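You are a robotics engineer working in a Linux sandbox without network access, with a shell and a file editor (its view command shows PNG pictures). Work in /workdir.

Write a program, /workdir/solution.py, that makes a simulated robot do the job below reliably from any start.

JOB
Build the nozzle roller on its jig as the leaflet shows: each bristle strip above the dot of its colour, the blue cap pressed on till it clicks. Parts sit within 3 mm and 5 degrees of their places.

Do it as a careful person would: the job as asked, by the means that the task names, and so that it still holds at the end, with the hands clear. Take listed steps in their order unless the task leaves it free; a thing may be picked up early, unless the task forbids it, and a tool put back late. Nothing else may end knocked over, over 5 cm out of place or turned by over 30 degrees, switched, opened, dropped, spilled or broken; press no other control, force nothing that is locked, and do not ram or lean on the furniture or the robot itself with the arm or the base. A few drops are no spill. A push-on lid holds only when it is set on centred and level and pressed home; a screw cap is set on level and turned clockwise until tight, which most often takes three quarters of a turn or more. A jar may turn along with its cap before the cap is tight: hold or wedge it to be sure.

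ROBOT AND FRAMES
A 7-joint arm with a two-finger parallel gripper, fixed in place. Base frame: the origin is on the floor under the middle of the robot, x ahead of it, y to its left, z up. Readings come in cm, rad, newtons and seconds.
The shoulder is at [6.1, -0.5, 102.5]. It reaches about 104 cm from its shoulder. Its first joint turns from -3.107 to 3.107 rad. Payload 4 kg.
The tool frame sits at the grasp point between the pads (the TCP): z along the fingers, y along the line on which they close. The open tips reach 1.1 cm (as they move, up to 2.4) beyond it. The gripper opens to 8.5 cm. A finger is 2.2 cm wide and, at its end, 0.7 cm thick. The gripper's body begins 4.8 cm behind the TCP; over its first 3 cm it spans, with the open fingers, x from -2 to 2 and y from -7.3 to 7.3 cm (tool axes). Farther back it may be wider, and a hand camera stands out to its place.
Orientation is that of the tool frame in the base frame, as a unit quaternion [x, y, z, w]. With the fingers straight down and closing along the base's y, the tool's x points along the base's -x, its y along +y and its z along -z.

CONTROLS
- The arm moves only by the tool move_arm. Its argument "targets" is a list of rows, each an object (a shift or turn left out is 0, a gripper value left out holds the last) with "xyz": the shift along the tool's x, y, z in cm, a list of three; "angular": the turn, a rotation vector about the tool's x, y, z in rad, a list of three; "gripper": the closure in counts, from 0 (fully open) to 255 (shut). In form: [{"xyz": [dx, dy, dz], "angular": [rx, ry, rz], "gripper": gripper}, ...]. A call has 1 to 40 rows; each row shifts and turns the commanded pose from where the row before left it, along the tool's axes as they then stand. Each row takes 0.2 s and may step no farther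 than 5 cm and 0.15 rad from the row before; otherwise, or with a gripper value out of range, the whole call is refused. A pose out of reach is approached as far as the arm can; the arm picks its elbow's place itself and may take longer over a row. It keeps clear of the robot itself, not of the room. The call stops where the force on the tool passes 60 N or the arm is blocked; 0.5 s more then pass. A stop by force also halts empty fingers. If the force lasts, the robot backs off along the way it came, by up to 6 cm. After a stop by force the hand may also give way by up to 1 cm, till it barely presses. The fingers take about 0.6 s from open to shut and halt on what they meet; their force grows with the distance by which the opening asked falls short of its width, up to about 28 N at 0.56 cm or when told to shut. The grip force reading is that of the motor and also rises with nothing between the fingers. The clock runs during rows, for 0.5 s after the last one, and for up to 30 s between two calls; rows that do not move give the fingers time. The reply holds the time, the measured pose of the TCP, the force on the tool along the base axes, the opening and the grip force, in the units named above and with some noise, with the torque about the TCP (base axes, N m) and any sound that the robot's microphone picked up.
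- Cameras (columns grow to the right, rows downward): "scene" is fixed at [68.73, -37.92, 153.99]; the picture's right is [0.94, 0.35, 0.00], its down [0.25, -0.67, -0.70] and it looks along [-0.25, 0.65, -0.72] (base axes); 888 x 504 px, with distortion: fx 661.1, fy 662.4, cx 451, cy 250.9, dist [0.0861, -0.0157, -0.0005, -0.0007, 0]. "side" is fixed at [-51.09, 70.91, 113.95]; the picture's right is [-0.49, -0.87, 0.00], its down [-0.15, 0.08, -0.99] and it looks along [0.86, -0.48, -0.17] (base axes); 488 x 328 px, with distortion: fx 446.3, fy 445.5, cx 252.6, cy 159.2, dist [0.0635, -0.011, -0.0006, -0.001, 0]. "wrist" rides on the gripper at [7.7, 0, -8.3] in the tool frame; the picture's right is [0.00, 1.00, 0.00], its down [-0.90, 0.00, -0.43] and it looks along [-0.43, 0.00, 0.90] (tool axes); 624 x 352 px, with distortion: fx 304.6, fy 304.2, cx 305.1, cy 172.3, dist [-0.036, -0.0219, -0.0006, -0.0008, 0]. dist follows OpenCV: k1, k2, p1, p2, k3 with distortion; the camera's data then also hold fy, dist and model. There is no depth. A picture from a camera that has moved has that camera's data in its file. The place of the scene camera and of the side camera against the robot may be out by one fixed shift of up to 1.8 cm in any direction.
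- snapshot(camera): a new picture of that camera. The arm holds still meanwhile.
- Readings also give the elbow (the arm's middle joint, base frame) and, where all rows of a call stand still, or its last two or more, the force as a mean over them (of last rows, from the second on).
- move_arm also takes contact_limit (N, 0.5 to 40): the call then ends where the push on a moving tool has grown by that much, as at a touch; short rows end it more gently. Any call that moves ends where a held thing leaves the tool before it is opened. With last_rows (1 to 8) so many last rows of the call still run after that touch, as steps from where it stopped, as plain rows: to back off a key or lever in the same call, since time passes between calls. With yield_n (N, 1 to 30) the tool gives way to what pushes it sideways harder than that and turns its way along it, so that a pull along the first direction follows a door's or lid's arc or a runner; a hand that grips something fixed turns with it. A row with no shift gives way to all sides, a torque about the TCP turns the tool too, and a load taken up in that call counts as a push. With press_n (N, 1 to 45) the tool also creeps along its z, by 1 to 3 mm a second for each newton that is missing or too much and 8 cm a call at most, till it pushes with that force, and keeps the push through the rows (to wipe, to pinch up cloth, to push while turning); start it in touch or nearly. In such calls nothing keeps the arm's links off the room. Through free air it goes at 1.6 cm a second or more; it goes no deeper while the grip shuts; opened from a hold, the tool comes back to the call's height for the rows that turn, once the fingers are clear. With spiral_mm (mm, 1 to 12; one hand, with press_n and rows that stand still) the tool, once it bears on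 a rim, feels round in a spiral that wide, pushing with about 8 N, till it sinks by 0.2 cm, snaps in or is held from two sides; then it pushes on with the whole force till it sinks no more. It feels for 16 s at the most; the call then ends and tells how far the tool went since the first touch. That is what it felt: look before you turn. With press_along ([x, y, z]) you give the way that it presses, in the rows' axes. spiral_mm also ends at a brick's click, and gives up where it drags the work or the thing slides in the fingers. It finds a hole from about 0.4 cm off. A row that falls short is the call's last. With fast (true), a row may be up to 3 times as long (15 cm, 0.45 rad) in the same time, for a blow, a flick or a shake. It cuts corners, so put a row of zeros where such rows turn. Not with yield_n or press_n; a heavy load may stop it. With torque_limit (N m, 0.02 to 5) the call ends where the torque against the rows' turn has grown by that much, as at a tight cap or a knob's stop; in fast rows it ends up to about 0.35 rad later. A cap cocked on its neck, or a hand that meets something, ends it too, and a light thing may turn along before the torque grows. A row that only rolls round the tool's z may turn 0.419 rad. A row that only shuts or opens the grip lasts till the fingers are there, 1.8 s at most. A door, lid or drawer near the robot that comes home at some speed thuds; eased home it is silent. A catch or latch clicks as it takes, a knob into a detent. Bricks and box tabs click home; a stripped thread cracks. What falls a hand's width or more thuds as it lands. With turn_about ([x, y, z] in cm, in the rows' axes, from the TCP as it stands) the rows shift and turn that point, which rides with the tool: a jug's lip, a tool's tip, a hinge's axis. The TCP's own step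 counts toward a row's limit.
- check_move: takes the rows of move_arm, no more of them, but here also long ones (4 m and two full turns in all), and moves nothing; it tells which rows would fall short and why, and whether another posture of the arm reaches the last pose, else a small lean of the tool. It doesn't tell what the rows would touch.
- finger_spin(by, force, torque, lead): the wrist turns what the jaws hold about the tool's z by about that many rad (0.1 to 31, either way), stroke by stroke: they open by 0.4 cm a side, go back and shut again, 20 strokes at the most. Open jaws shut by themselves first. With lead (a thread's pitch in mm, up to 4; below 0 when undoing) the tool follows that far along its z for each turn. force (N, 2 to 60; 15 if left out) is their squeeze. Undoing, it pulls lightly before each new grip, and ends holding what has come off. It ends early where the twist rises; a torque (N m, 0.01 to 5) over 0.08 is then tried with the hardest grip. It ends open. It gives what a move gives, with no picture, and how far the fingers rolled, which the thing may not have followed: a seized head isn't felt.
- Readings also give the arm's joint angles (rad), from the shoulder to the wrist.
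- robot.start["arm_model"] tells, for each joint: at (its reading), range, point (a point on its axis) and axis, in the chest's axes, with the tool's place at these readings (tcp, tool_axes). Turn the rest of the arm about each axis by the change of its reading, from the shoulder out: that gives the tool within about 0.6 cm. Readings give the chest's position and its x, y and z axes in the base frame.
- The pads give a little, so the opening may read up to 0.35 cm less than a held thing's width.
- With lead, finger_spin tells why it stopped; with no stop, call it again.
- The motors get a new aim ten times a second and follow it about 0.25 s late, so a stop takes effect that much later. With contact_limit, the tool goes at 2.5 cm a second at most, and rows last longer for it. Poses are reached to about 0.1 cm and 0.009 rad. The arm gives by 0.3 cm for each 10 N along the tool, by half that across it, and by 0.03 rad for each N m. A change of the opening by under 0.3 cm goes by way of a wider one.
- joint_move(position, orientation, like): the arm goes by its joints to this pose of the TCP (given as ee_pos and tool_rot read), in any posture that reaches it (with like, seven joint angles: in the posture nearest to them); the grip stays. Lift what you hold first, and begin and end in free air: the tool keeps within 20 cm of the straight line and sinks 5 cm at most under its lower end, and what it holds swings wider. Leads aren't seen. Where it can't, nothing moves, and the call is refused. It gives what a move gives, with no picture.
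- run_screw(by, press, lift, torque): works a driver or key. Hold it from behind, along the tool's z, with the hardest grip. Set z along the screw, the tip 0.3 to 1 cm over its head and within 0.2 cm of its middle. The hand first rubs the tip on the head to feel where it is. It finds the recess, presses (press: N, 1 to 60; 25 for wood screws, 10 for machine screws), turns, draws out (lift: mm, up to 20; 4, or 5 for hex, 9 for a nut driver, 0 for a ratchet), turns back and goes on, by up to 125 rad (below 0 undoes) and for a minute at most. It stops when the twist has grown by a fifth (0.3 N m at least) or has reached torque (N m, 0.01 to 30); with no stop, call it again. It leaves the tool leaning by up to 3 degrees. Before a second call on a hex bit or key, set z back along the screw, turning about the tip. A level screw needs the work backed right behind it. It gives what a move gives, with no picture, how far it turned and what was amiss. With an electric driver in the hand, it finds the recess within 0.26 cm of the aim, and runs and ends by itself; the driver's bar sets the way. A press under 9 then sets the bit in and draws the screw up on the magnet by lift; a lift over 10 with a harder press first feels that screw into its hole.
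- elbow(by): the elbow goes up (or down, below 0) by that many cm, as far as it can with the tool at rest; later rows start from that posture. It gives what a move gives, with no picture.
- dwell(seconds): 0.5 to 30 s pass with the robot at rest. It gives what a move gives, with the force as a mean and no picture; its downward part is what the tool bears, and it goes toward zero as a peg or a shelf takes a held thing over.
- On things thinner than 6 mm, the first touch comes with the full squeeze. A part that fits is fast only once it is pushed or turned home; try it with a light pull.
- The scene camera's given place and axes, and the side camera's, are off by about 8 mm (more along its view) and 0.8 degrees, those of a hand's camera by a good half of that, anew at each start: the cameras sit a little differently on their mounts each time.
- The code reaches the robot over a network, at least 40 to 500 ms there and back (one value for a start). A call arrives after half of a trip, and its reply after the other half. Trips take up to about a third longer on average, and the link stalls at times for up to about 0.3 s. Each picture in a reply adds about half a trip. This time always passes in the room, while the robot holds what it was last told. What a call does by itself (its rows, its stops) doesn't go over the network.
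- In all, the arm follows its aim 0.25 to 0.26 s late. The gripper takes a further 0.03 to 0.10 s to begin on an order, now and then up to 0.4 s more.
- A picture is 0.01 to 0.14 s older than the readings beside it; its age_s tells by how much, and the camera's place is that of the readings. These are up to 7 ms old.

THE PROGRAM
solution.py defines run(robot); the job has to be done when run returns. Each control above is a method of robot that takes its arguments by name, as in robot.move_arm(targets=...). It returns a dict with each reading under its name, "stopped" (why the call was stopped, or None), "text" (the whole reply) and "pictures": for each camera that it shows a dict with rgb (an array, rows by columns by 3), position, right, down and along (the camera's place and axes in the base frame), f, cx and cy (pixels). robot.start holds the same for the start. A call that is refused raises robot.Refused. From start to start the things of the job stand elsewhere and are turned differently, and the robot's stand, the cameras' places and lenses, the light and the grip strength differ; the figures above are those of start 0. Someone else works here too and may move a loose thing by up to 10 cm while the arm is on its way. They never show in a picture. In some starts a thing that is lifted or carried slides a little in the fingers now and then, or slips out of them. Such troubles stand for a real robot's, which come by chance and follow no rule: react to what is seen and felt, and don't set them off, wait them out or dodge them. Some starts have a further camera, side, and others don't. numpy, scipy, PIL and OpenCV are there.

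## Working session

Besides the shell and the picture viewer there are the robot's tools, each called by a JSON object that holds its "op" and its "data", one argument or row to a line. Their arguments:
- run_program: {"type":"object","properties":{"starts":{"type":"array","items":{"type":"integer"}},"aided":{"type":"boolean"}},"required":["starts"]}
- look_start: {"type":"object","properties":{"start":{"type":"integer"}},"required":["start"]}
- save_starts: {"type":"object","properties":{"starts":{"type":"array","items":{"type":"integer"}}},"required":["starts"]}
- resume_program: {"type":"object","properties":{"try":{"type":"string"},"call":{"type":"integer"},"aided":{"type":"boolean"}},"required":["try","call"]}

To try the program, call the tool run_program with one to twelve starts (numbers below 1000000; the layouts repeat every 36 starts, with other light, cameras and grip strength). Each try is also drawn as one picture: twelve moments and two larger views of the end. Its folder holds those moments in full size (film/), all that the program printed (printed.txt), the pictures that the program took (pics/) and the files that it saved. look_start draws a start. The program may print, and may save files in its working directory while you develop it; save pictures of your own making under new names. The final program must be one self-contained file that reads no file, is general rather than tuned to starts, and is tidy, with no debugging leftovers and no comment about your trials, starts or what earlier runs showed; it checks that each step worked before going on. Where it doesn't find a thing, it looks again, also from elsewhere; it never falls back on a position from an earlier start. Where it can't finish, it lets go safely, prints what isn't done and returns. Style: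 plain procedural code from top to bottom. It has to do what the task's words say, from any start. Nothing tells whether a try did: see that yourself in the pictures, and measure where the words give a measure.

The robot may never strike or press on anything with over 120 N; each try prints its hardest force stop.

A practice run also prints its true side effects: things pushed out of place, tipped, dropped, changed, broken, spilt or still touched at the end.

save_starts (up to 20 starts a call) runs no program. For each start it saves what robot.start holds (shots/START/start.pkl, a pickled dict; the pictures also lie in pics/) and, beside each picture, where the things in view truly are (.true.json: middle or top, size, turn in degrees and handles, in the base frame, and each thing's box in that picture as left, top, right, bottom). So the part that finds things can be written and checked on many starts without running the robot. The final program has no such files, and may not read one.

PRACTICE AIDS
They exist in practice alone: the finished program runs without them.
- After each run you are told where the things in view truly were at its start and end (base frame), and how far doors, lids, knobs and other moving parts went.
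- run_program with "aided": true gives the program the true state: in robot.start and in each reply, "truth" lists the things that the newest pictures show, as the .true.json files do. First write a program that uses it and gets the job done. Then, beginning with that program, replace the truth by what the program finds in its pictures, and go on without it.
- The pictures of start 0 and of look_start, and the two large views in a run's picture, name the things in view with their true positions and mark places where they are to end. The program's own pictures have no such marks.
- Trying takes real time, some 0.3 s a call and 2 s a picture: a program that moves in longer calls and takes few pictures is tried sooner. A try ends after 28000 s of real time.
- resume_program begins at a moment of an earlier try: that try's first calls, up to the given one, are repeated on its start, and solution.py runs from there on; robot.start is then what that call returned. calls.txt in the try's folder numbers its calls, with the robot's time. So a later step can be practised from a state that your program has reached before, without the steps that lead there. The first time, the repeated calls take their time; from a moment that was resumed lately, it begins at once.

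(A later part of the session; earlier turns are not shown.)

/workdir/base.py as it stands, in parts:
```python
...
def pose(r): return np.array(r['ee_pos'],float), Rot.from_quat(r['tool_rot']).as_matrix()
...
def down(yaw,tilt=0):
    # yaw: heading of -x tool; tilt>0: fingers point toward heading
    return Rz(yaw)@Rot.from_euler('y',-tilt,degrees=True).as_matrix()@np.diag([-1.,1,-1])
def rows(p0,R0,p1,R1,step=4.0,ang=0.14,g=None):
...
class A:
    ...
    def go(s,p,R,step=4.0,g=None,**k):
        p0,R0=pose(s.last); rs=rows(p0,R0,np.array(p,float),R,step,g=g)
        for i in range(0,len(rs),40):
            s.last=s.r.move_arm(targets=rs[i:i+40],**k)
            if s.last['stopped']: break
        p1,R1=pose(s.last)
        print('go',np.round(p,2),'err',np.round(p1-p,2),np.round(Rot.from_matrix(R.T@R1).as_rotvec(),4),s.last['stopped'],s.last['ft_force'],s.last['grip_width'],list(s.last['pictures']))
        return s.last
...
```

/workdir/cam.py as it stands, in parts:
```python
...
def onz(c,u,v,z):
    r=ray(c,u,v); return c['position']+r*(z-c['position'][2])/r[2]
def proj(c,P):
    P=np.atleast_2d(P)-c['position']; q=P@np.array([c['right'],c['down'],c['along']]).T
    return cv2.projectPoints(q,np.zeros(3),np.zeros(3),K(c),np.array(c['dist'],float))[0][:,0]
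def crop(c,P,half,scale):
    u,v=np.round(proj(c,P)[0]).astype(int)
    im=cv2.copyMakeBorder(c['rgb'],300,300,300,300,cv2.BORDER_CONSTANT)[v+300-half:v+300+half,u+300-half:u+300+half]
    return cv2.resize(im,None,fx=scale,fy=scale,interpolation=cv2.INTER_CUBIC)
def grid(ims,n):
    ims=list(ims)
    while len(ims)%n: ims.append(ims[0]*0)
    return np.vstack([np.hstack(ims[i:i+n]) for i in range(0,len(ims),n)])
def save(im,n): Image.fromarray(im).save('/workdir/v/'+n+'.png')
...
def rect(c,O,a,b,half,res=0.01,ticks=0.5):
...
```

```bash
cd /workdir; cat > t4.py <<'E'
from cam import *
import json
def hsv(im): return cv2.cvtColor(im,cv2.COLOR_RGB2HSV)
for s in range(36):
    d=pickle.load(open(f'shots/{s}/start.pkl','rb'))
    th={}
    for f in glob.glob(f'shots/{s}/pics/*.true.json'):
        for t in json.load(open(f))['things']: th[(t['name'],tuple(t['centre']))]=t
    st=[t for t in th.values() if 'strip' in t['name']]
    a=np.radians(st[0]['yaw']+90); u=np.array([np.cos(a),np.sin(a),0]); v=np.array([-u[1],u[0],0])
    uv=lambda p:np.array([np.dot(p,u),np.dot(p,v)])
    S=np.array([uv(t['centre']) for t in st]); o=np.array([S[:,0].min(),S[0,1]])
    c=d['pictures']['scene']; h=hsv(c['rgb']); m=(h[...,0]>122)&(h[...,0]<148)&(h[...,1]>90)&(h[...,2]>35)
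    m=ndi.binary_closing(m,iterations=2)
    lab,n=ndi.label(m); best=None
    for i in range(1,n+1):
        yy,xx=np.nonzero(lab==i)
        if len(yy)<60: continue
        P=onz(c,xx.mean(),yy.mean(),80); e=uv(P)-o
        if np.hypot(e[0]-12,e[1]+13.5)<9 and (best is None or len(yy)>best[0]): best=(len(yy),e)
    f=lambda p:'(%4.1f,%5.1f)'%tuple(p)
    print(s,f(o),'jig',best and f(best[1]),' '.join(t['name'][:1]+f(uv(t['centre'])-o) for t in sorted(th.values(),key=lambda t:t['name']) if any(k in t['name'] for k in ('guard','pulley','bearing','leaflet'))))
d=pickle.load(open(f'shots/0/start.pkl','rb')); c=d['pictures']['scene']
ims=[]
for s in (0,1,12,16):
    d=pickle.load(open(f'shots/{s}/start.pkl','rb'))
    for k in ('scene','side'):
        c=dict(d['pictures'][k]); im=c['rgb'].copy(); p=np.array(d['ee_pos'])
        for q in [p,d['pictures']['wrist']['position']]: cv2.circle(im,tuple(np.round(proj(c,q)[0]).astype(int).tolist()),2,(255,0,0),-1)
        c['rgb']=im; dist=np.linalg.norm(p+[0,0,10]-c['position']); half=int(18*c['f']/dist)
        ims.append(cv2.resize(crop(c,p+[0,0,10],half,1),(440,440),interpolation=cv2.INTER_CUBIC))
save(grid(ims,4),'a')
E
python3 t4.py
```

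```text
0 (46.0,-12.5) jig (13.5,-12.6) b(-1.3,-24.1) r(-5.7,  2.4) s(20.5, -6.9) w(21.9,-11.7)
1 (56.0, -7.5) jig (12.9,-16.0) b(19.4,-24.0) r( 4.3,-24.1) s(18.4, -5.2) w(20.2,  5.4)
2 (46.0,-12.5) jig (12.7,-15.0) b(-4.5,-15.0) r( 0.6,-28.5) s( 8.7,  5.6) w( 1.3,-12.6)
3 (56.0,-12.4) jig (11.4,-10.4) b( 4.4, -7.1) r( 5.5,-23.2) s(-1.2,-10.8) w(-3.3,-27.2)
4 (56.0, -7.5) jig (12.4,-12.4) b( 8.1,-25.7) r(-0.5,-13.2) s(-2.1,-30.1) w(20.4, -9.1)
5 (46.0,-17.5) jig (11.3,-12.6) b( 3.9,-25.1) r(-6.6,  2.3) s(-5.5,-29.7) w(17.0,-24.1)
6 (46.0, -2.5) jig (13.0,-10.9) b(-1.5,-22.3) r(-5.3,-15.3) s(20.6,-23.4) w(-6.5,  0.8)
7 (56.0, -7.5) jig (13.7,-12.6) b( 4.7,-17.9) r(-5.9,-17.2) s(20.4,  5.7) w(-5.5, -6.2)
8 (46.0,-17.5) jig (13.1,-12.8) b(13.2,-25.1) r(19.4,-29.8) s(-0.5, -6.9) w(-7.2,-11.5)
9 (36.0, 52.5) jig (13.7,-15.4) b( 8.5,-26.2) r( 3.2,-18.0) s(21.4,-18.0) w(-3.9, -9.8)
10 (56.0, -7.5) jig (11.4,-15.3) b(-2.1,-22.3) r(-5.9,-12.2) s( 5.0,-21.4) w(-6.8,  5.2)
11 (41.0,-17.5) jig (13.2,-12.3) b(22.3,  5.3) r(-4.2,-17.3) s(15.6,-26.1) w(20.4, -9.9)
12 (51.1, -7.5) jig (13.5,-11.0) b( 1.4, -7.1) r( 0.1,-24.4) s( 7.8,-26.2) w(-0.5,-14.6)
13 (51.1, -7.5) jig (13.9,-11.2) b(16.1,-26.7) r(10.4,-26.9) s(-8.1,-12.2) w( 2.5, -6.3)
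14 (56.0, -7.5) jig (13.0,-11.1) b(-5.4,-26.0) r( 1.9,-19.3) s(-6.1,-33.4) w(-6.2, -5.6)
15 (56.0, -2.5) jig (12.5,-12.2) b(17.4,-27.4) r(-2.0,-11.5) s(-6.2,-28.1) w(21.9,-20.2)
16 (51.0,-17.5) jig (11.9,-11.6) b(-4.5,-15.1) r( 9.5,-26.2) s(-7.5,  1.4) w(-6.4,-30.0)
17 (41.0, -7.5) jig (11.9,-12.5) b(15.1,-24.5) r(-1.3,-23.5) s(-5.1,  4.9) w( 5.7,-25.7)
18 (46.0,-22.5) jig (12.9,-12.5) b( 6.4,-26.7) r(16.2,-27.2) s(-3.7,-13.3) w(19.0,-11.4)
19 (46.0,-17.5) jig (10.6,-15.0) b( 2.8, -6.6) r( 0.6,-30.1) s(-6.5,  0.8) w(-6.1,-13.3)
20 (46.0, -7.5) jig (11.9,-12.1) b(-3.4, -9.2) r(17.7,-22.8) s( 4.0,-22.6) w(20.4, -4.5)
21 (46.0, -2.5) jig (14.3,-13.7) b(11.0,-27.5) r(-5.1,-12.7) s(16.3,-23.4) w( 2.6,-15.2)
22 (51.0,-12.5) jig (11.0,-13.6) b( 4.2,-23.9) r(-7.9,  1.1) s(-2.7,-25.3) w(-7.7,-26.8)
23 (41.0, -7.5) jig (13.3,-15.8) b(-2.6,-28.9) r( 7.4,  5.7) s( 2.3, -8.1) w( 6.2,-26.2)
24 (51.0,-22.6) jig (14.1,-13.4) b( 7.7,-23.0) r(-0.9,-13.1) s(20.1, -3.4) w(11.3, -6.2)
25 (51.0,-17.5) jig (12.5,-13.8) b( 4.8,-22.5) r(-5.4,-21.4) s(-0.9,-11.0) w( 1.6,-16.3)
26 (46.0, -7.5) jig (12.9,-11.5) b(-5.5,-23.5) l(29.1,-13.3) r(-2.9, -7.1) s( 3.5,-20.0) w( 9.2,-29.0)
27 (46.0,-12.5) jig (13.0, -9.7) b(-2.8, -9.5) r(20.2,-10.5) s( 1.3,-16.7) w( 2.7,-34.1)
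28 (41.0,-12.4) jig (11.2,-12.0) b( 8.7,-32.3) r( 0.8,-30.2) s(10.0, -4.5) w(21.2, -4.7)
29 (51.1, -7.5) jig (13.6,-10.5) b(-6.1,-27.9) r(-3.7,-11.7) s( 6.8,-22.8) w(14.1,-29.8)
30 (46.0,-12.5) jig (14.1,-15.1) b(22.1,-15.8) r(-4.1,-11.5) s(12.4,  7.3) w(23.3, -4.2)
31 ( 1.0, 67.5) jig (13.0,-17.1) b(-7.2,-28.7) r(-2.0,-22.3) s(28.5,-32.6) w( 9.0,-23.1)
32 (51.0, -2.5) jig (10.6,-11.8) b(12.9,-22.6) r( 6.4,-25.2) s(13.6,-27.6) w(-7.5, -7.8)
33 (41.0,-22.5) jig (12.1,-12.4) b(19.9,-18.7) r(16.4,-25.0) s( 1.1,-20.1) w(21.1,-31.9)
34 (56.0, -2.5) jig (15.5,-19.4) b(-7.5,-16.4) r(-4.0,-32.4) s(12.4,-22.7) w(10.8,-30.8)
35 (36.0, 52.5) jig (15.9,-16.6) b(16.3,-23.7) r(21.9,-15.3) s( 1.1, -8.8) w(-4.6,-17.3)
```

View /workdir/v/a.png

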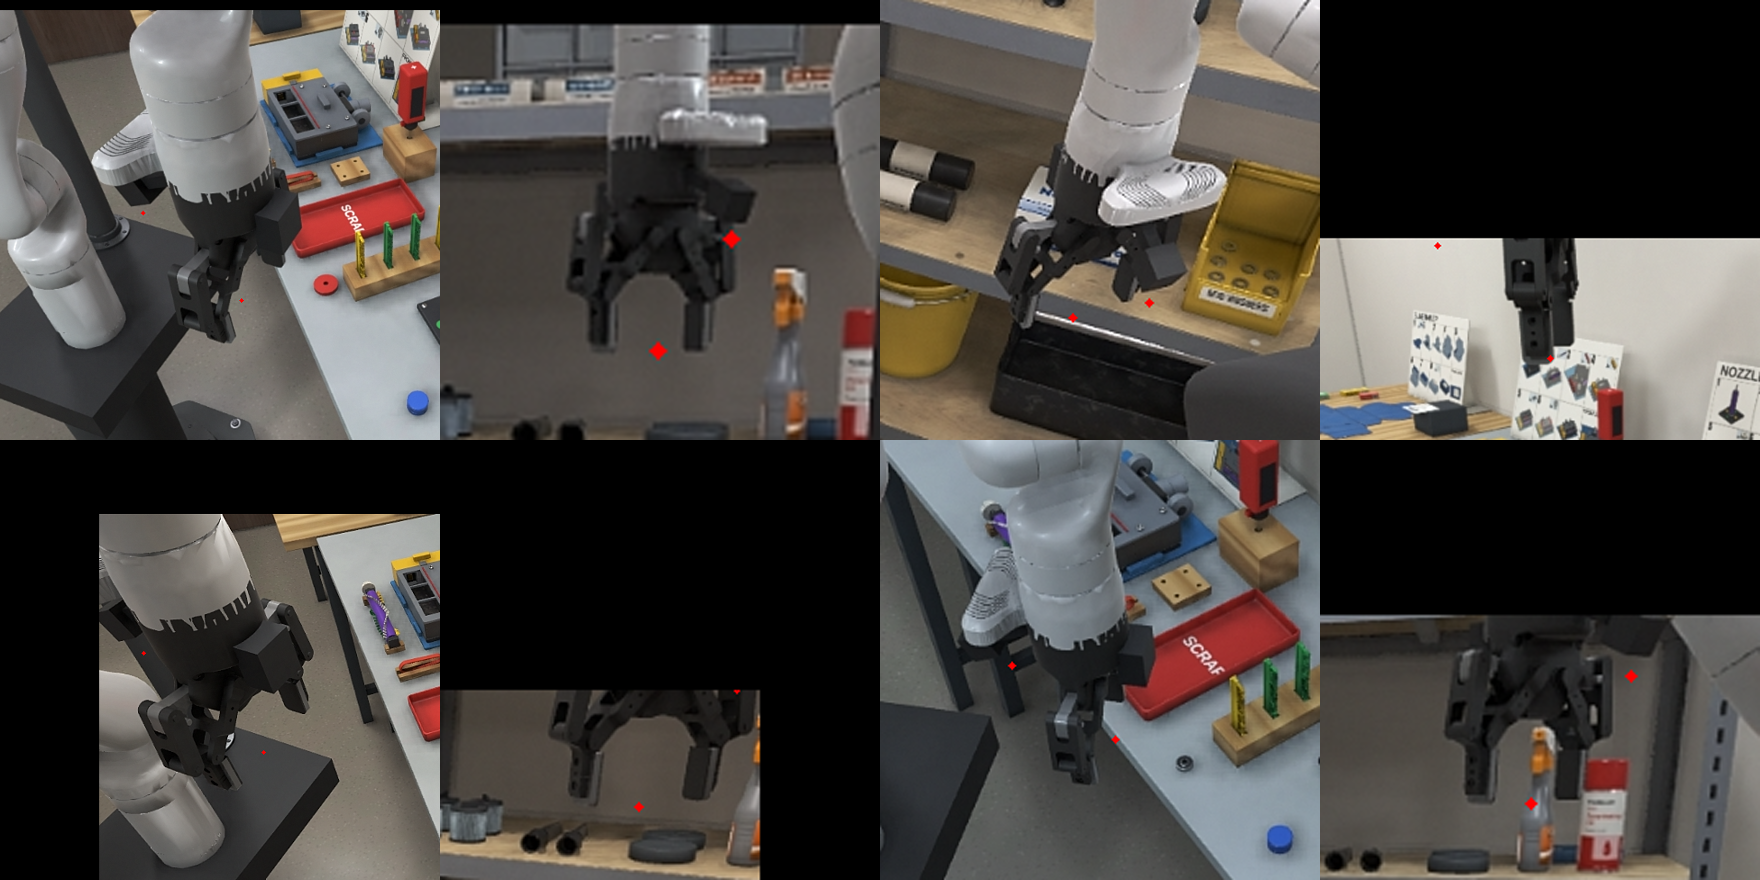

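```bash
cd /workdir; cat > t5.py <<'E'
from cam import *
import json
ims=[]
for s in (26,31,30,33,35,9,11,17,34):
    d=pickle.load(open(f'shots/{s}/start.pkl','rb')); c=d['pictures']['scene']
    T=json.load(open(f'shots/{s}/pics/000_scene.true.json'))['things']
    st=[t for t in T if 'strip' in t['name']]
    a=np.radians(st[0]['yaw']+90); u=np.array([np.cos(a),np.sin(a),0]); v=np.array([-u[1],u[0],0])
    P=np.mean([t['centre'] for t in st],0)+5*u-12*v
    half=int(34*c['f']/np.linalg.norm(P-c['position']))
    im=cv2.resize(crop(c,P,half,1),(600,600),interpolation=cv2.INTER_CUBIC)[50:550].copy(); cv2.putText(im,str(s),(5,25),0,0.9,(255,0,0),2); ims.append(im)
save(grid(ims,3),'a')
E
python3 t5.py
```

```text
(no output)
```

View /workdir/v/a.png

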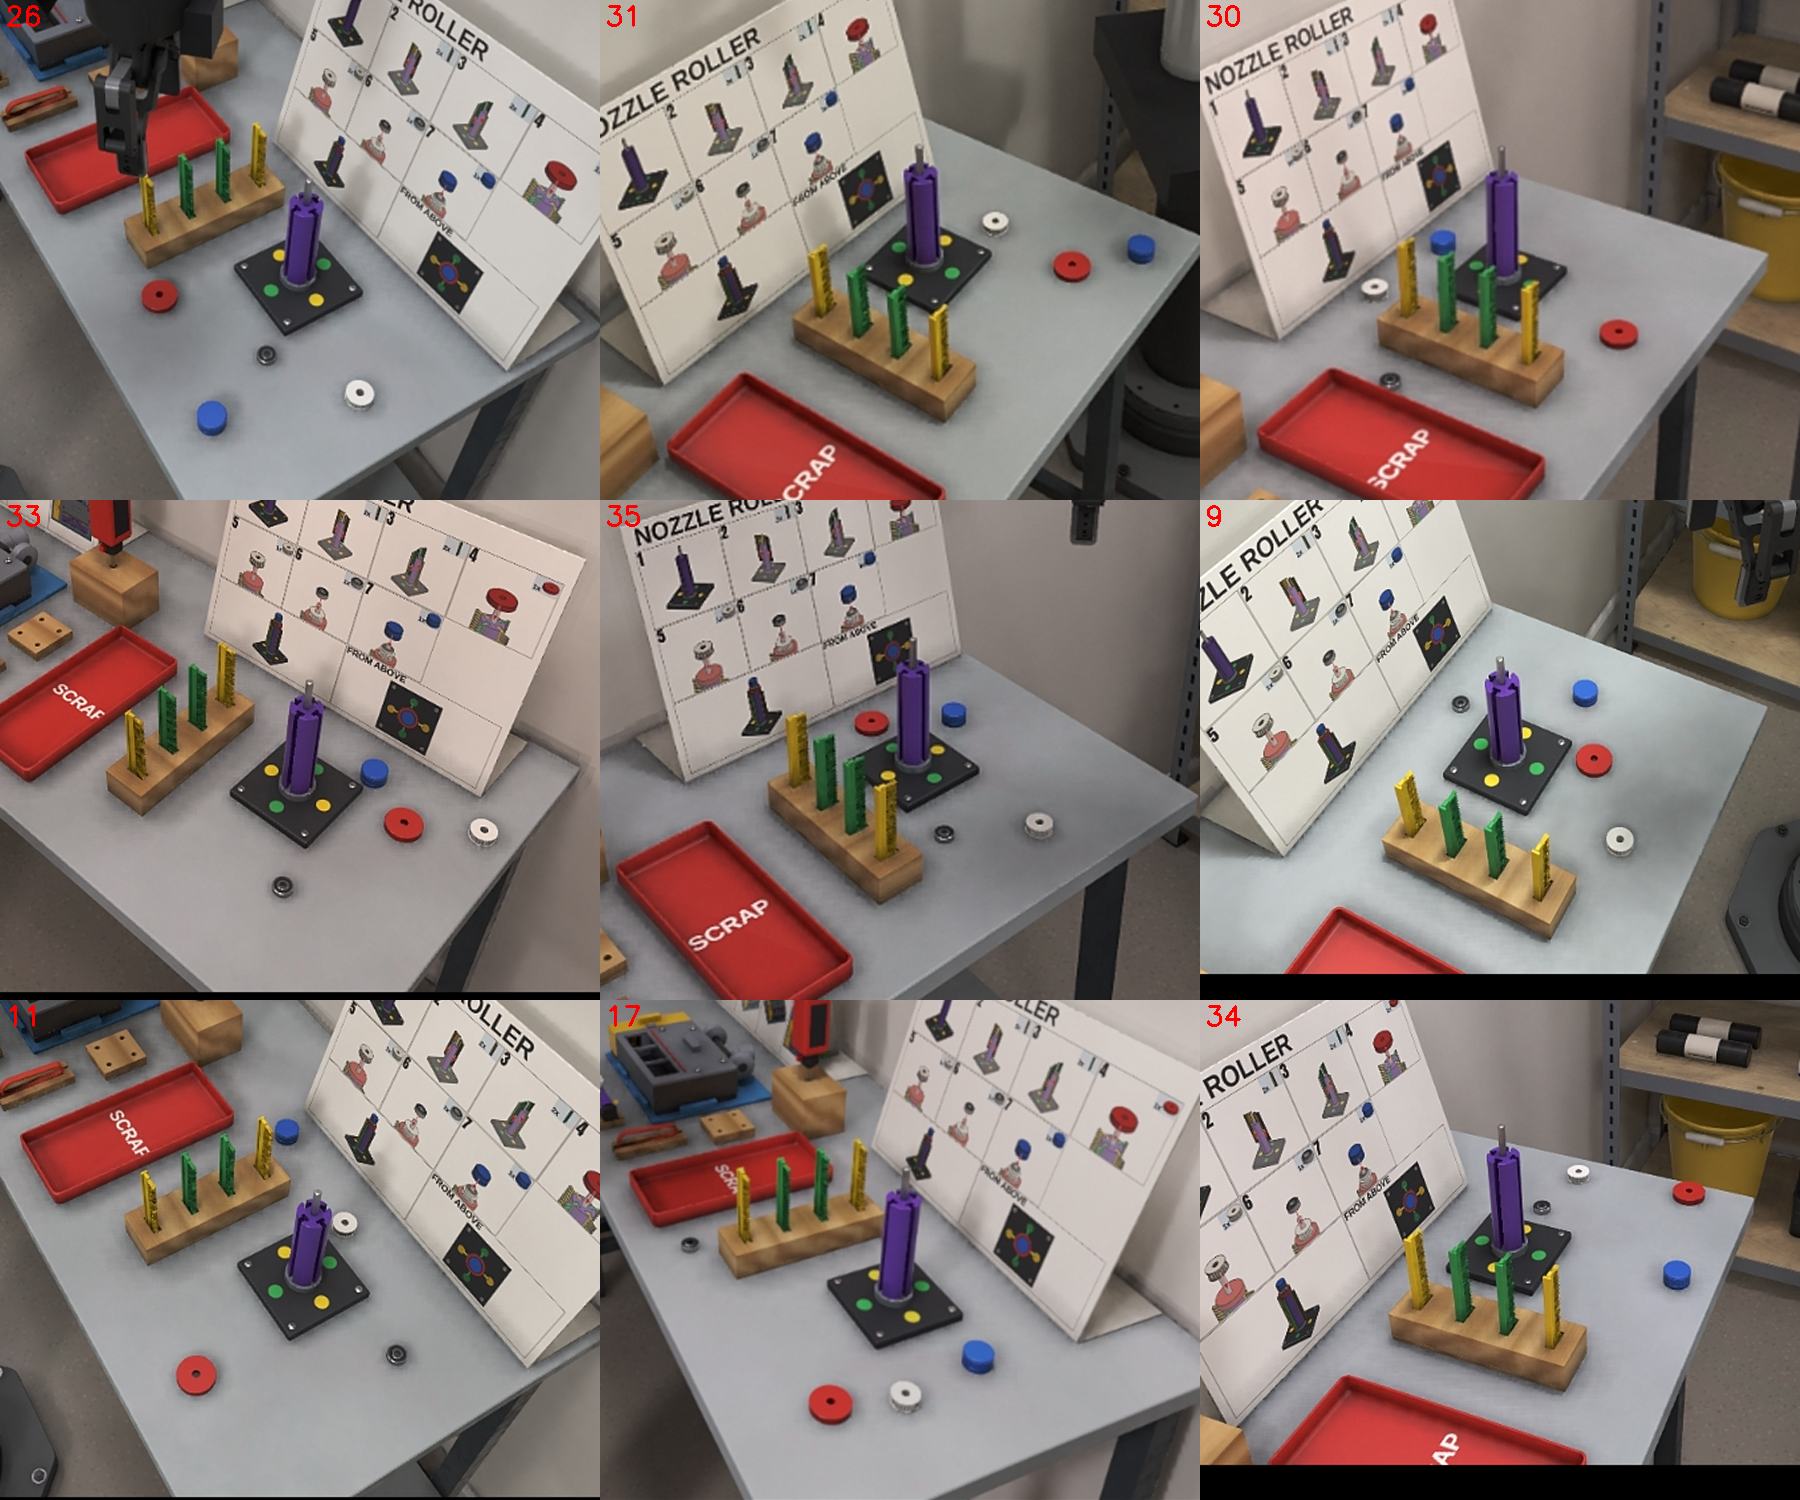

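```bash
cd /workdir; cat > t6.py <<'E'
from cam import *
import json
d=pickle.load(open(f'shots/31/start.pkl','rb')); ims=[]
for k,c in d['pictures'].items():
    T=json.load(open(f'shots/31/pics/000_{k}.true.json'))['things']
    print(k,c['position'],[(t['name'],t['centre'],t['box']) for t in T if 'seal' in t['name']])
    P=np.array([45.5,3.8,72.4]); c=dict(c); im=c['rgb'].copy(); cv2.circle(im,tuple(np.round(proj(c,P)[0]).astype(int).tolist()),10,(255,0,0),1); c['rgb']=im
    ims.append(cv2.resize(crop(c,P,90,1),(540,540),interpolation=cv2.INTER_CUBIC))
save(grid(ims,3),'a')
E
python3 t6.py
```

```text
Traceback (most recent call last):
  File "/workdir/t6.py", line 6, in <module>
    print(k,c['position'],[(t['name'],t['centre'],t['box']) for t in T if 'seal' in t['name']])
                                                  ~^^^^^^^
KeyError: 'box'
```

View /workdir/v/a.png

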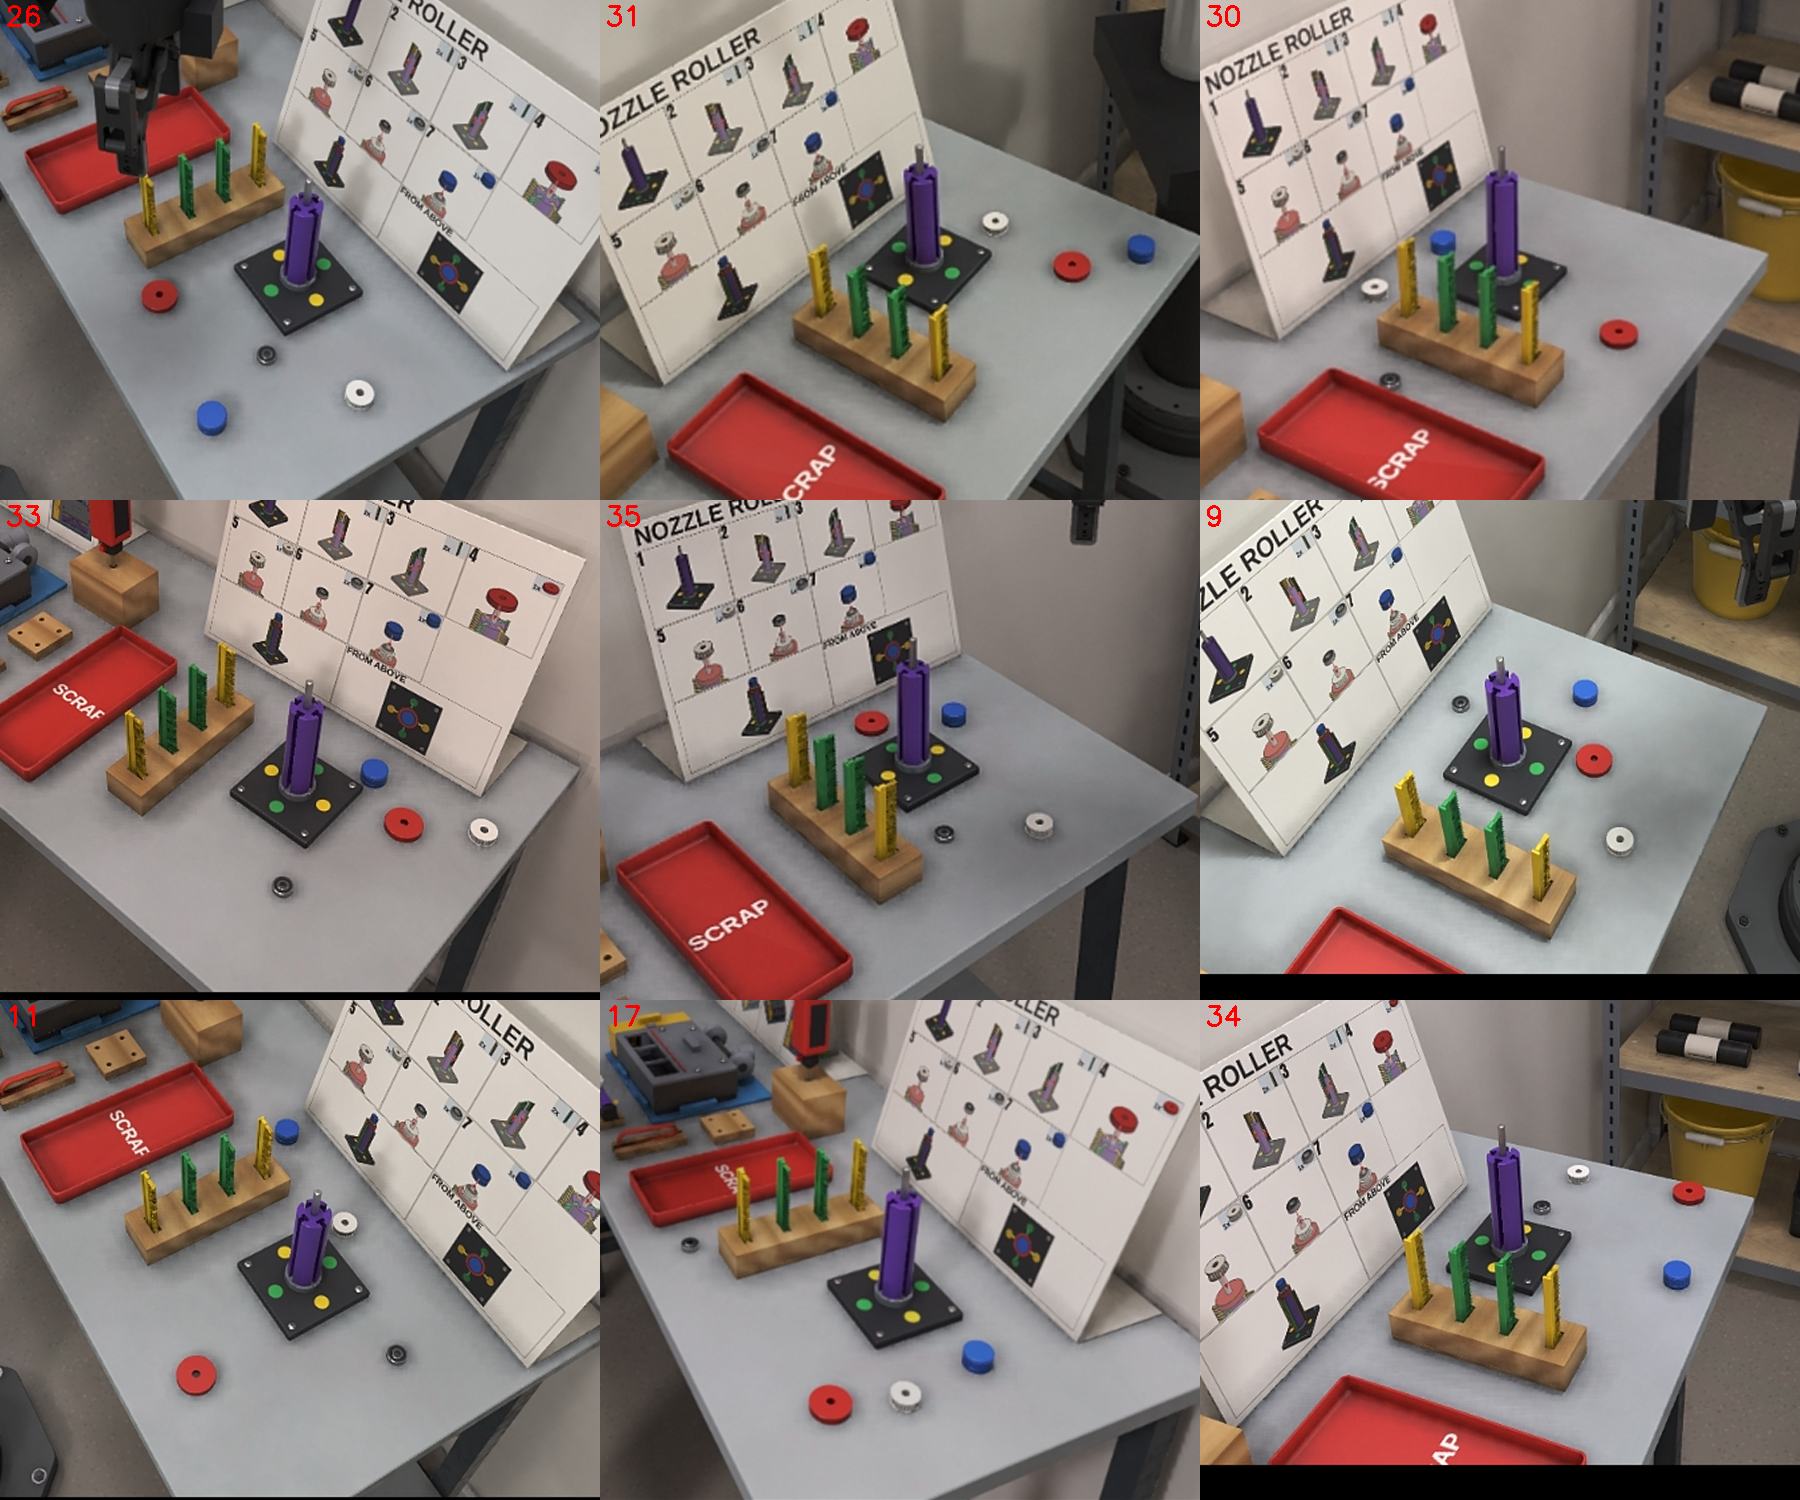

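```bash
cd /workdir; rm v/a.png; sed -i "s/t\['box'\]/t.get('box')/" t6.py; python3 t6.py
```

```text
scene [ 58.55 125.81 172.26] [('sealed bearing', [45.5, 3.8, 72.4], None)]
wrist [ 15.1  29.9 124.3] [('sealed bearing', [45.5, 3.8, 72.4], None)]
side [-39.7   18.89 109.75] [('sealed bearing', [45.5, 3.8, 72.4], [399, 239, 410, 246])]
```

View /workdir/v/a.png

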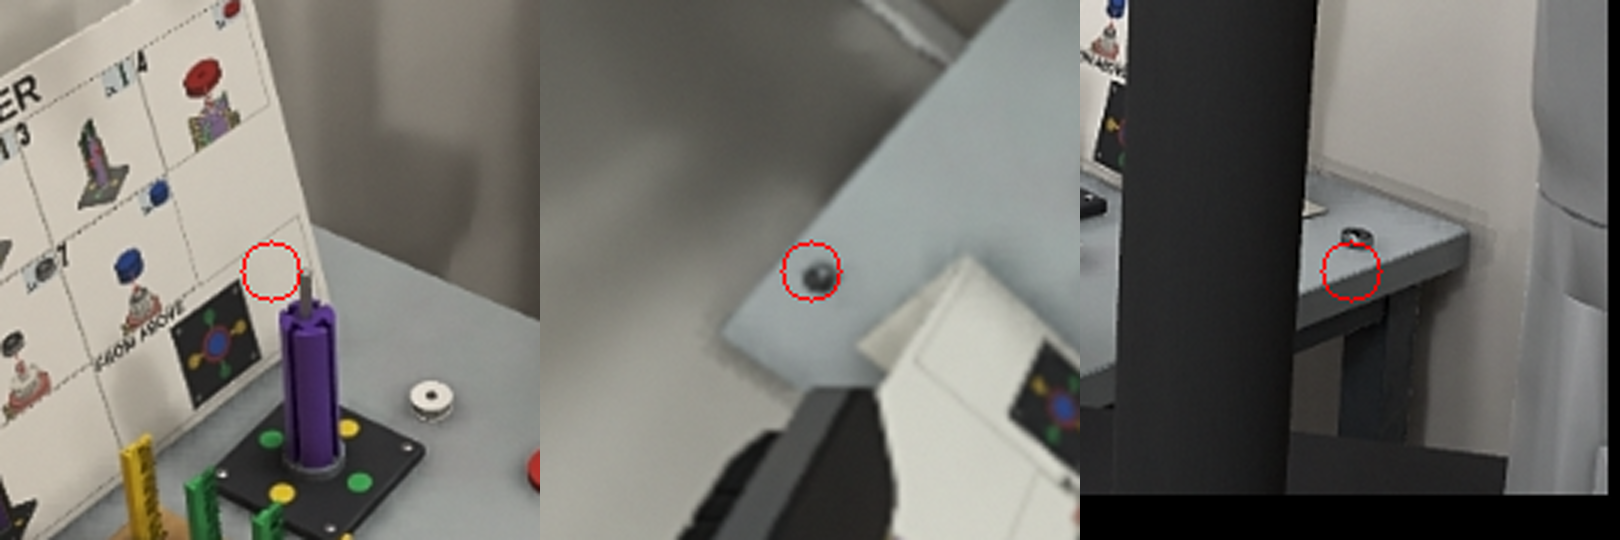

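```bash
cd /workdir; cat > e5.py <<'E'
def run(robot):
    a=A(robot)
    u=np.array([.70711,.70711,0]); v=np.array([-.70711,.70711,0]); z=np.array([0,0,1.])
    def fine(p,R,n=6,tol=0.04):
        for i in range(n):
            p0,R0=pose(a.last)
            if np.linalg.norm((p-p0)[:2])<tol and abs(p[2]-p0[2])<0.1: break
            a.last=robot.move_arm(targets=rows(p0,R0,p,R)+[{}])
        print('fine',i,np.round(pose(a.last)[0]-p,2))
    def grip(g):
        a.last=robot.move_arm(targets=[{'gripper':g},{}]); print('grip',a.last['grip_width'],a.last['grasp_force'],a.last['ft_force'])
    def snap(n,cam='wrist'):
        a.last=robot.move_arm(targets=[{}]); a.snap(n,cam); a.log[-1][1]['pose']=pose(a.last)
    a.last=robot.joint_move(position=[5,48,103],orientation=list(Rot.from_matrix(down(150)).as_quat()),like=[1.5,0.6,0,1.3,0,1.2,-1.9])
    snap('h150','side'); grip(255); snap('h150c','side')
    a.go([5,48,103],down(247)); snap('h240c','side'); grip(0); snap('h240','side')
    a.go([30,30,103],down(290))
    R=down(315); G=46*u-13.65*v
    a.go(G+z*92,R); grip(180); fine(G+z*88,R); snap('pre')
    a.go(G+z*83.9,R,step=1,contact_limit=4); fine(G+z*83.9,R)
    grip(255); snap('held')
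    a.go(G+z*90,R,step=1); snap('lifted')
    a.go(G+z*99,R); snap('high')
    T=58*u-26*v-(1.0+2.3)*v
    a.go(T+z*99,R); fine(T+z*(86.3+11.3),R); snap('above'); snap('above_s','scene')
    a.go(T+z*(85+11.3),R,step=0.2,contact_limit=3); print(a.last['text'])
    snap('in')
    if not a.last['stopped']:
        a.go(T+z*(73+11.3),R,step=0.5,contact_limit=6); print(a.last['text']); snap('seated'); snap('seated_s','scene')
    grip(180); a.go(pose(a.last)[0]+z*10,R); snap('after')
    pickle.dump(a.log,open('log.pkl','wb'))
E
cat base.py e5.py > solution.py
```

```text
(no output)
```

{"op": "run_program", "data": {
  "starts": [0]
}}

```text
start 0: the program ran to its end; ended at 85 s after 58 calls; force stops 0; side effects: none; picture: runs/008_start0/film.png
truly, at the start (base frame, cm): yellow bristle strip middle [41.4, 23.7, 78.5], turned -45.0 degrees; green bristle strip middle [48.4, 30.8, 78.5], turned -45.0 degrees; yellow bristle strip middle [52.0, 34.3, 78.5], turned -45.0 degrees; green bristle strip middle [44.9, 27.2, 78.5], turned -45.0 degrees; red thread guard middle [35.7, 21.4, 72.4], turned 20.0 degrees; white toothed pulley middle [65.2, 30.9, 72.6], turned -9.0 degrees; sealed bearing middle [60.8, 33.3, 72.4], turned -138.0 degrees; blue bearing cap middle [57.5, 5.7, 72.9], turned -56.0 degrees
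truly, at the end (base frame, cm): yellow bristle strip middle [60.9, 21.1, 80.1], turned -45.0 degrees; green bristle strip middle [48.4, 30.8, 78.5], turned -45.0 degrees; yellow bristle strip middle [52.0, 34.3, 78.5], turned -45.0 degrees; green bristle strip middle [44.9, 27.2, 78.5], turned -45.0 degrees; red thread guard middle [35.7, 21.4, 72.4], turned 20.0 degrees; white toothed pulley middle [65.2, 30.9, 72.6], turned -9.0 degrees; sealed bearing middle [60.8, 33.3, 72.4], turned -138.0 degrees; blue bearing cap middle [57.5, 5.7, 72.9], turned -56.0 degrees; leaflet middle [73.6, 37.2, 86.8], turned -45.0 degrees; red scrap tray middle [33.8, 38.0, 73.2], turned -45.0 degrees; electric cross screwdriver middle [38.1, 57.9, 87.9], turned -45.0 degrees
truly, parts that move: way bar (green end pushed in: it drives in; red: o slides from -5 (shut) to 5 (open) mm: -5 at the start, -5 to -5 on the way, -5 at the end; electric cross screwdriver shaft turns from 0 (shut) to 360 (open) degrees: 0 at the start, 0 to 0 on the way, 0 at the end
grip 0.03 21.9 [-0.2, 0.5, 0.2]
go [  5  48 103] err [ 0.03 -0.01 -0.06] [-0.0028  0.0006 -0.0028] None [0.1, 0.2, 0.6] 0.03 []
grip 8.52 0.1 [0.8, -0.1, -0.4]
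go [ 30  30 103] err [-0.46  0.3   0.08] [0.0039 0.0021 0.0009] None [-0.5, -0.1, -0.2] 8.52 []
go [42.18 22.88 92.  ] err [ 0.63 -0.24 -0.14] [ 0.0008  0.0018 -0.0058] None [-0.6, 0.6, 0.3] 8.52 []
grip 2.44 0.2 [-0.5, 0.9, -0.7]
fine 4 [-0.03 -0.03  0.01]
go [42.18 22.88 83.9 ] err [-0.13 -0.02 -0.03] [0.     0.     0.0031] None [0.9, 0.5, -0.2] 2.44 []
fine 5 [-0.04 -0.03  0.02]
grip 0.43 24.8 [-0.1, -0.6, 1.0]
go [42.18 22.88 90.  ] err [-0.08  0.15  0.03] [-0.0018  0.0008  0.0031] None [0.3, 1.0, -0.4] 0.43 []
go [42.18 22.88 99.  ] err [-0.02  0.06  0.16] [-0.0018  0.0008  0.0031] None [0.7, -0.1, 0.3] 0.43 []
go [61.73 20.29 99.  ] err [ 0.17 -0.18  0.08] [-0.0008 -0.0018  0.0031] None [0.4, 0.1, 0.2] 0.43 []
fine 4 [-0.03 -0.02  0.08]
go [61.73 20.29 96.3 ] err [-0.04 -0.08 -0.06] [-0.0022  0.0052  0.0031] None [0.5, 1.8, 0.8] 0.43 []
t: 68.9
ee_pos: [61.69, 20.21, 96.24]
tool_rot: [0.384, 0.923, 0.002, -0.002]
ft_force: [0.5, 1.8, 0.8]
moment: [0.13, 0.04, 0.01]
grip_width: 0.43
grasp_force: 24.6
joint angles: [0.279, 0.75, -0.141, 1.026, 0.093, 1.372, 1.951]
elbow: [33.55, 7.56, 133.5]
joints allow a turn about the tool's z of: [5.585, -1.222]
chest position: [-0.01, 0.01, 102.47]
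chest axes: [[1.0, 0.0, 0.0], [0.0, 1.0, 0.0], [0.0, 0.0, 1.0]]
go [61.73 20.29 84.3 ] err [-0.05 -0.02  1.19] [ 0.      0.     -0.0058] stopped in row 24: the force on the tool changed by as much as was asked; the commanded pose now lies on the row's line, as far along as the tool got [-0.2, 1.6, 1.1] 0.43 []
t: 76.3
ee_pos: [61.68, 20.27, 85.49]
tool_rot: [0.38, 0.925, 0.0, 0.0]
ft_force: [-0.2, 1.6, 1.1]
moment: [0.03, 0.0, -0.05]
grip_width: 0.43
grasp_force: 24.6
joint angles: [0.29, 0.841, -0.115, 1.201, 0.096, 1.103, 1.951]
elbow: [36.1, 8.45, 130.6]
joints allow a turn about the tool's z of: [5.76, -1.571]
chest position: [-0.01, 0.01, 102.47]
chest axes: [[1.0, 0.0, 0.0], [0.0, 1.0, 0.0], [0.0, 0.0, 1.0]]
stopped in row 24: the force on the tool changed by as much as was asked; the commanded pose now lies on the row's line, as far along as the tool got
grip 2.48 0.1 [0.2, 0.1, -0.5]
go [61.7  20.22 95.5 ] err [-0.1   0.22 -0.05] [-0.0018  0.0008 -0.0058] None [0.3, -0.5, -0.1] 2.48 []
```

```bash
cd /workdir; cat > t7.py <<'E'
from cam import *
L=dict(pickle.load(open('runs/008_start0/log.pkl','rb')))
ims=[]
for k in ('h150','h150c','h240c','h240'):
    c=L[k]['pictures']['side']; p,R=L[k]['pose']
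    a=R[:,1] if '150' in k else R[:,0]
    print(k,np.round(R.T@(c['position']-p)))
    im=rect(c,p+[0,0,10],a,[0,0,1],15,0.06,0)
    for x in range(-14,15,2):
        for y in range(-14,15,2): cv2.circle(im,(int(round((x+15)/.06)),int(round((15-y)/.06))),2 if (x==0 or y==-10) else 1,(255,0,0) if (x==0 or y==-10) else (0,255,255),-1)
    ims.append(im[:500,:500])
for k in ('pre','high','above','seated'):
    im=L[k]['pictures']['wrist']['rgb'][102:352,180:430]; ims.append(cv2.resize(im,(500,500),interpolation=cv2.INTER_CUBIC))
save(grid(ims,4),'a')
E
rm v/a.png; python3 t7.py
```

```text
h150 [-60.   8. -11.]
h150c [-60.   8. -11.]
h240c [ -1. -61. -11.]
h240 [ -1. -61. -11.]
```

View /workdir/v/a.png

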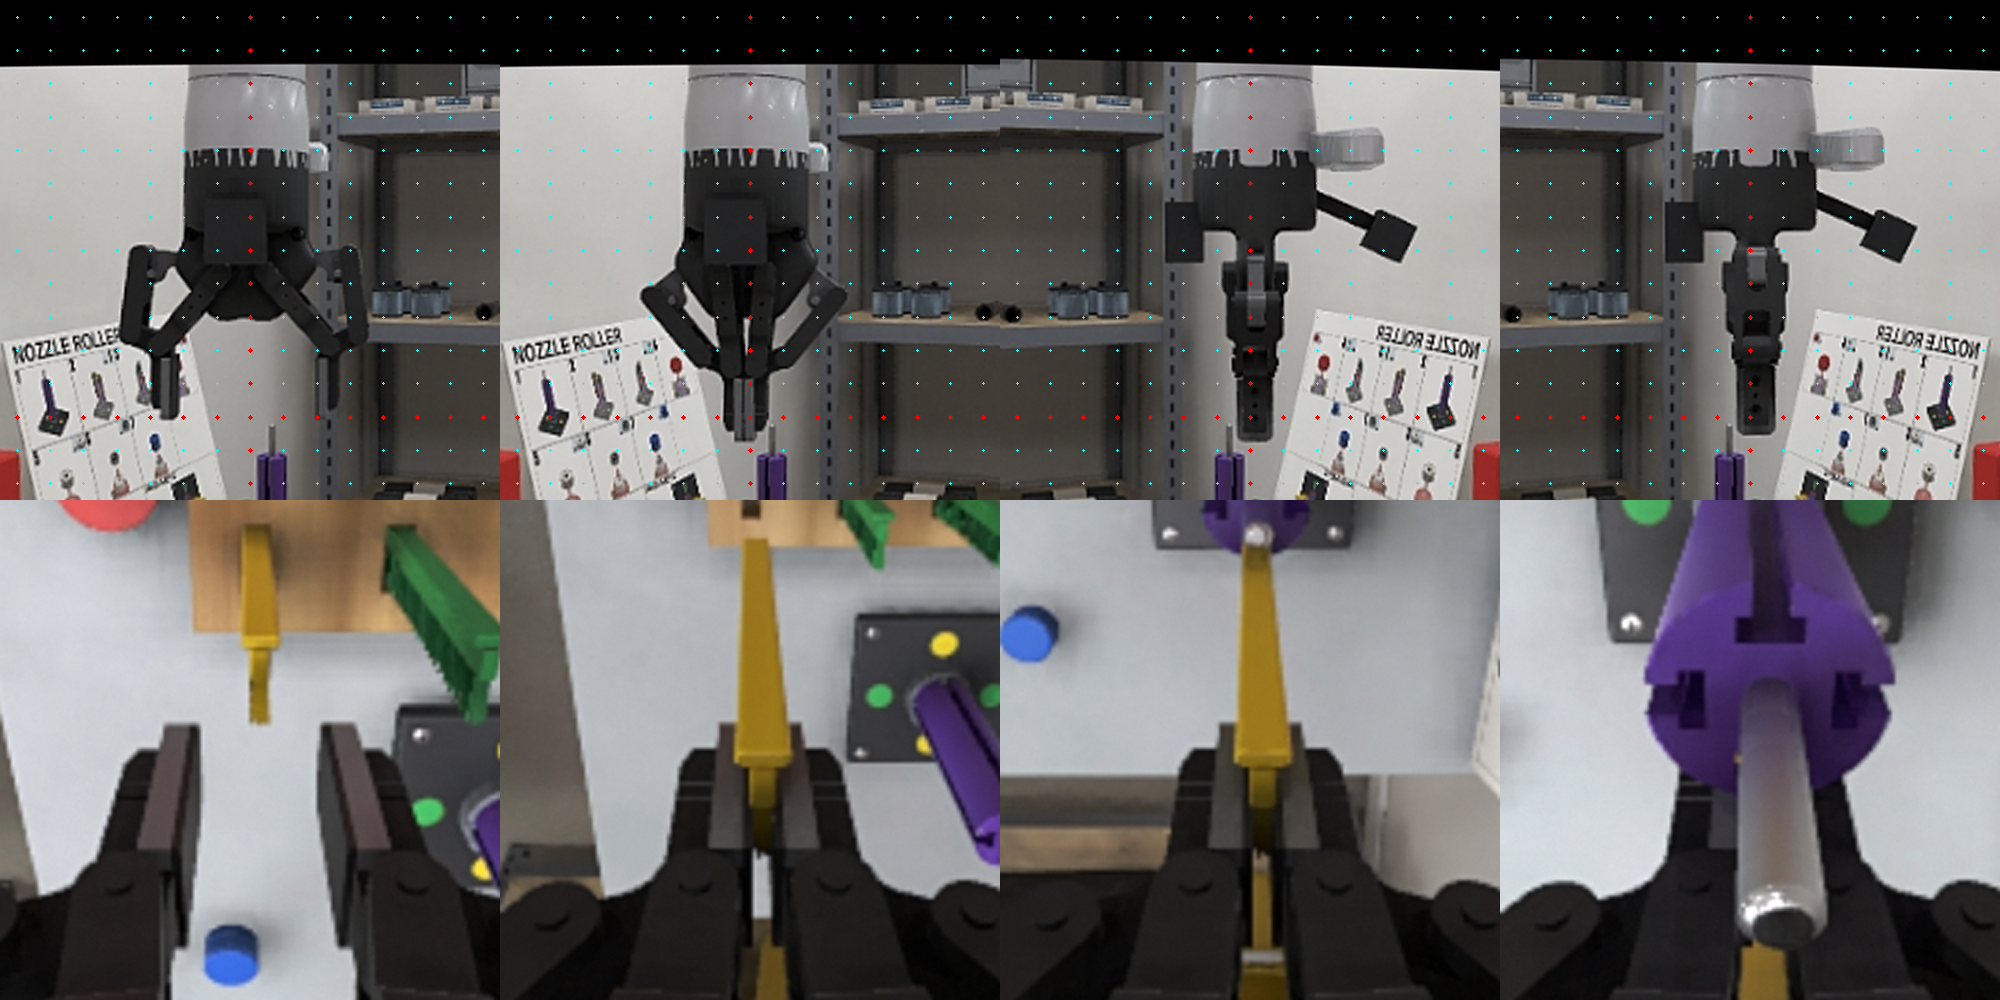

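```bash
cd /workdir; cat > e6.py <<'E'
def run(robot):
    a=A(robot); z=np.array([0,0,1.]); J=np.array([59.397,22.627,0])
    def go(p,R,step=4,**k):
        p0,R0=pose(a.last); a.last=robot.move_arm(targets=rows(p0,R0,np.array(p,float),R,step),**k)
    def fine(p,R,n=6,tol=0.04):
        for i in range(n):
            p0,R0=pose(a.last)
            if np.linalg.norm((p-p0)[:2])<tol and abs(p[2]-p0[2])<0.1: break
            a.last=robot.move_arm(targets=rows(p0,R0,p,R)+[{}])
    def say(t): r=a.last; print(t,r['ee_pos'],r['ft_force'],r['grip_width'],(r['stopped'] or '')[:30],r.get('sound',''),[k for k in r if k not in robot.start])
    def grip(g): a.last=robot.move_arm(targets=[{'gripper':g},{}])
    def snap(n,cam='wrist'):
        a.last=robot.move_arm(targets=[{}]); r=a.snap(n,cam); r['pose']=pose(a.last); return r
    go([45,10,100],down(45))
    for name,d,h,yaw in [('guard',4.2,.9,135),('pulley',2.9,1.2,45),('sealed',2.2,.8,100),('cap',3.1,1.8,135)]:
        R=down(yaw)
        P={'guard':[35.7,21.4],'pulley':[65.2,30.9],'sealed':[60.8,33.3],'cap':[57.5,5.7]}[name]; P=np.r_[P,0]
        if name=='pulley': R=down(315)
        if name=='sealed': R=down(320)
        go(pose(a.last)[0]*[1,1,0]+z*97,down(180)); go(P+z*96,R); grip(int(255-(d+1.6)*30))
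        for k in range(2):
            go(P+z*79,R); r=snap(name+'_pre')
            t=[t for t in r['truth'] if name in t['name']][0]; Q=np.r_[t['centre'][:2],0]
            if np.linalg.norm(Q-P)<0.3: break
            go(P+z*96,R); P=Q; go(P+z*96,R)
        fine(P+z*76,R); go(P+z*74.0,R,step=0.3,contact_limit=4); say('table'); p=pose(a.last)[0]
        fine(P+z*max(74.45,p[2]+0.3),R); grip(255); say('grip'); zg=pose(a.last)[0][2]-72
        go(P+z*80,R); snap(name+'_held'); go(P+z*96,R); R=down(135); go(P*0.5+J*0.5+z*96,down(225)); go(J+z*96,R); fine(J+z*(90.3+zg),R); snap(name+'_above')
        go(J+z*(85+zg),R,step=0.2,contact_limit=4); say('down'); print('bottom z',pose(a.last)[0][2]-zg); snap(name+'_on')
        grip(int(255-(d+1.2)*30)); go(J+z*96,R); r=snap(name+'_done'); print([t for t in r['truth'] if name in t['name']])
    grip(255); fine(J+z*94.5,R); go(J+z*91,R,step=0.2,contact_limit=4); say('touch')
    for f in (10,15,20,25,30,40):
        a.last=robot.move_arm(targets=[{}]*8,press_n=f); say('press%d'%f)
        if 'click' in a.last['text']: print(a.last['text']); break
    go(J+z*97,R); grip(0); r=snap('end'); print([t for t in r['truth'] if 'cap' in t['name']])
    pickle.dump(a.log,open('log.pkl','wb'))
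E
cat base.py e6.py > solution.py
```

```text
(no output)
```

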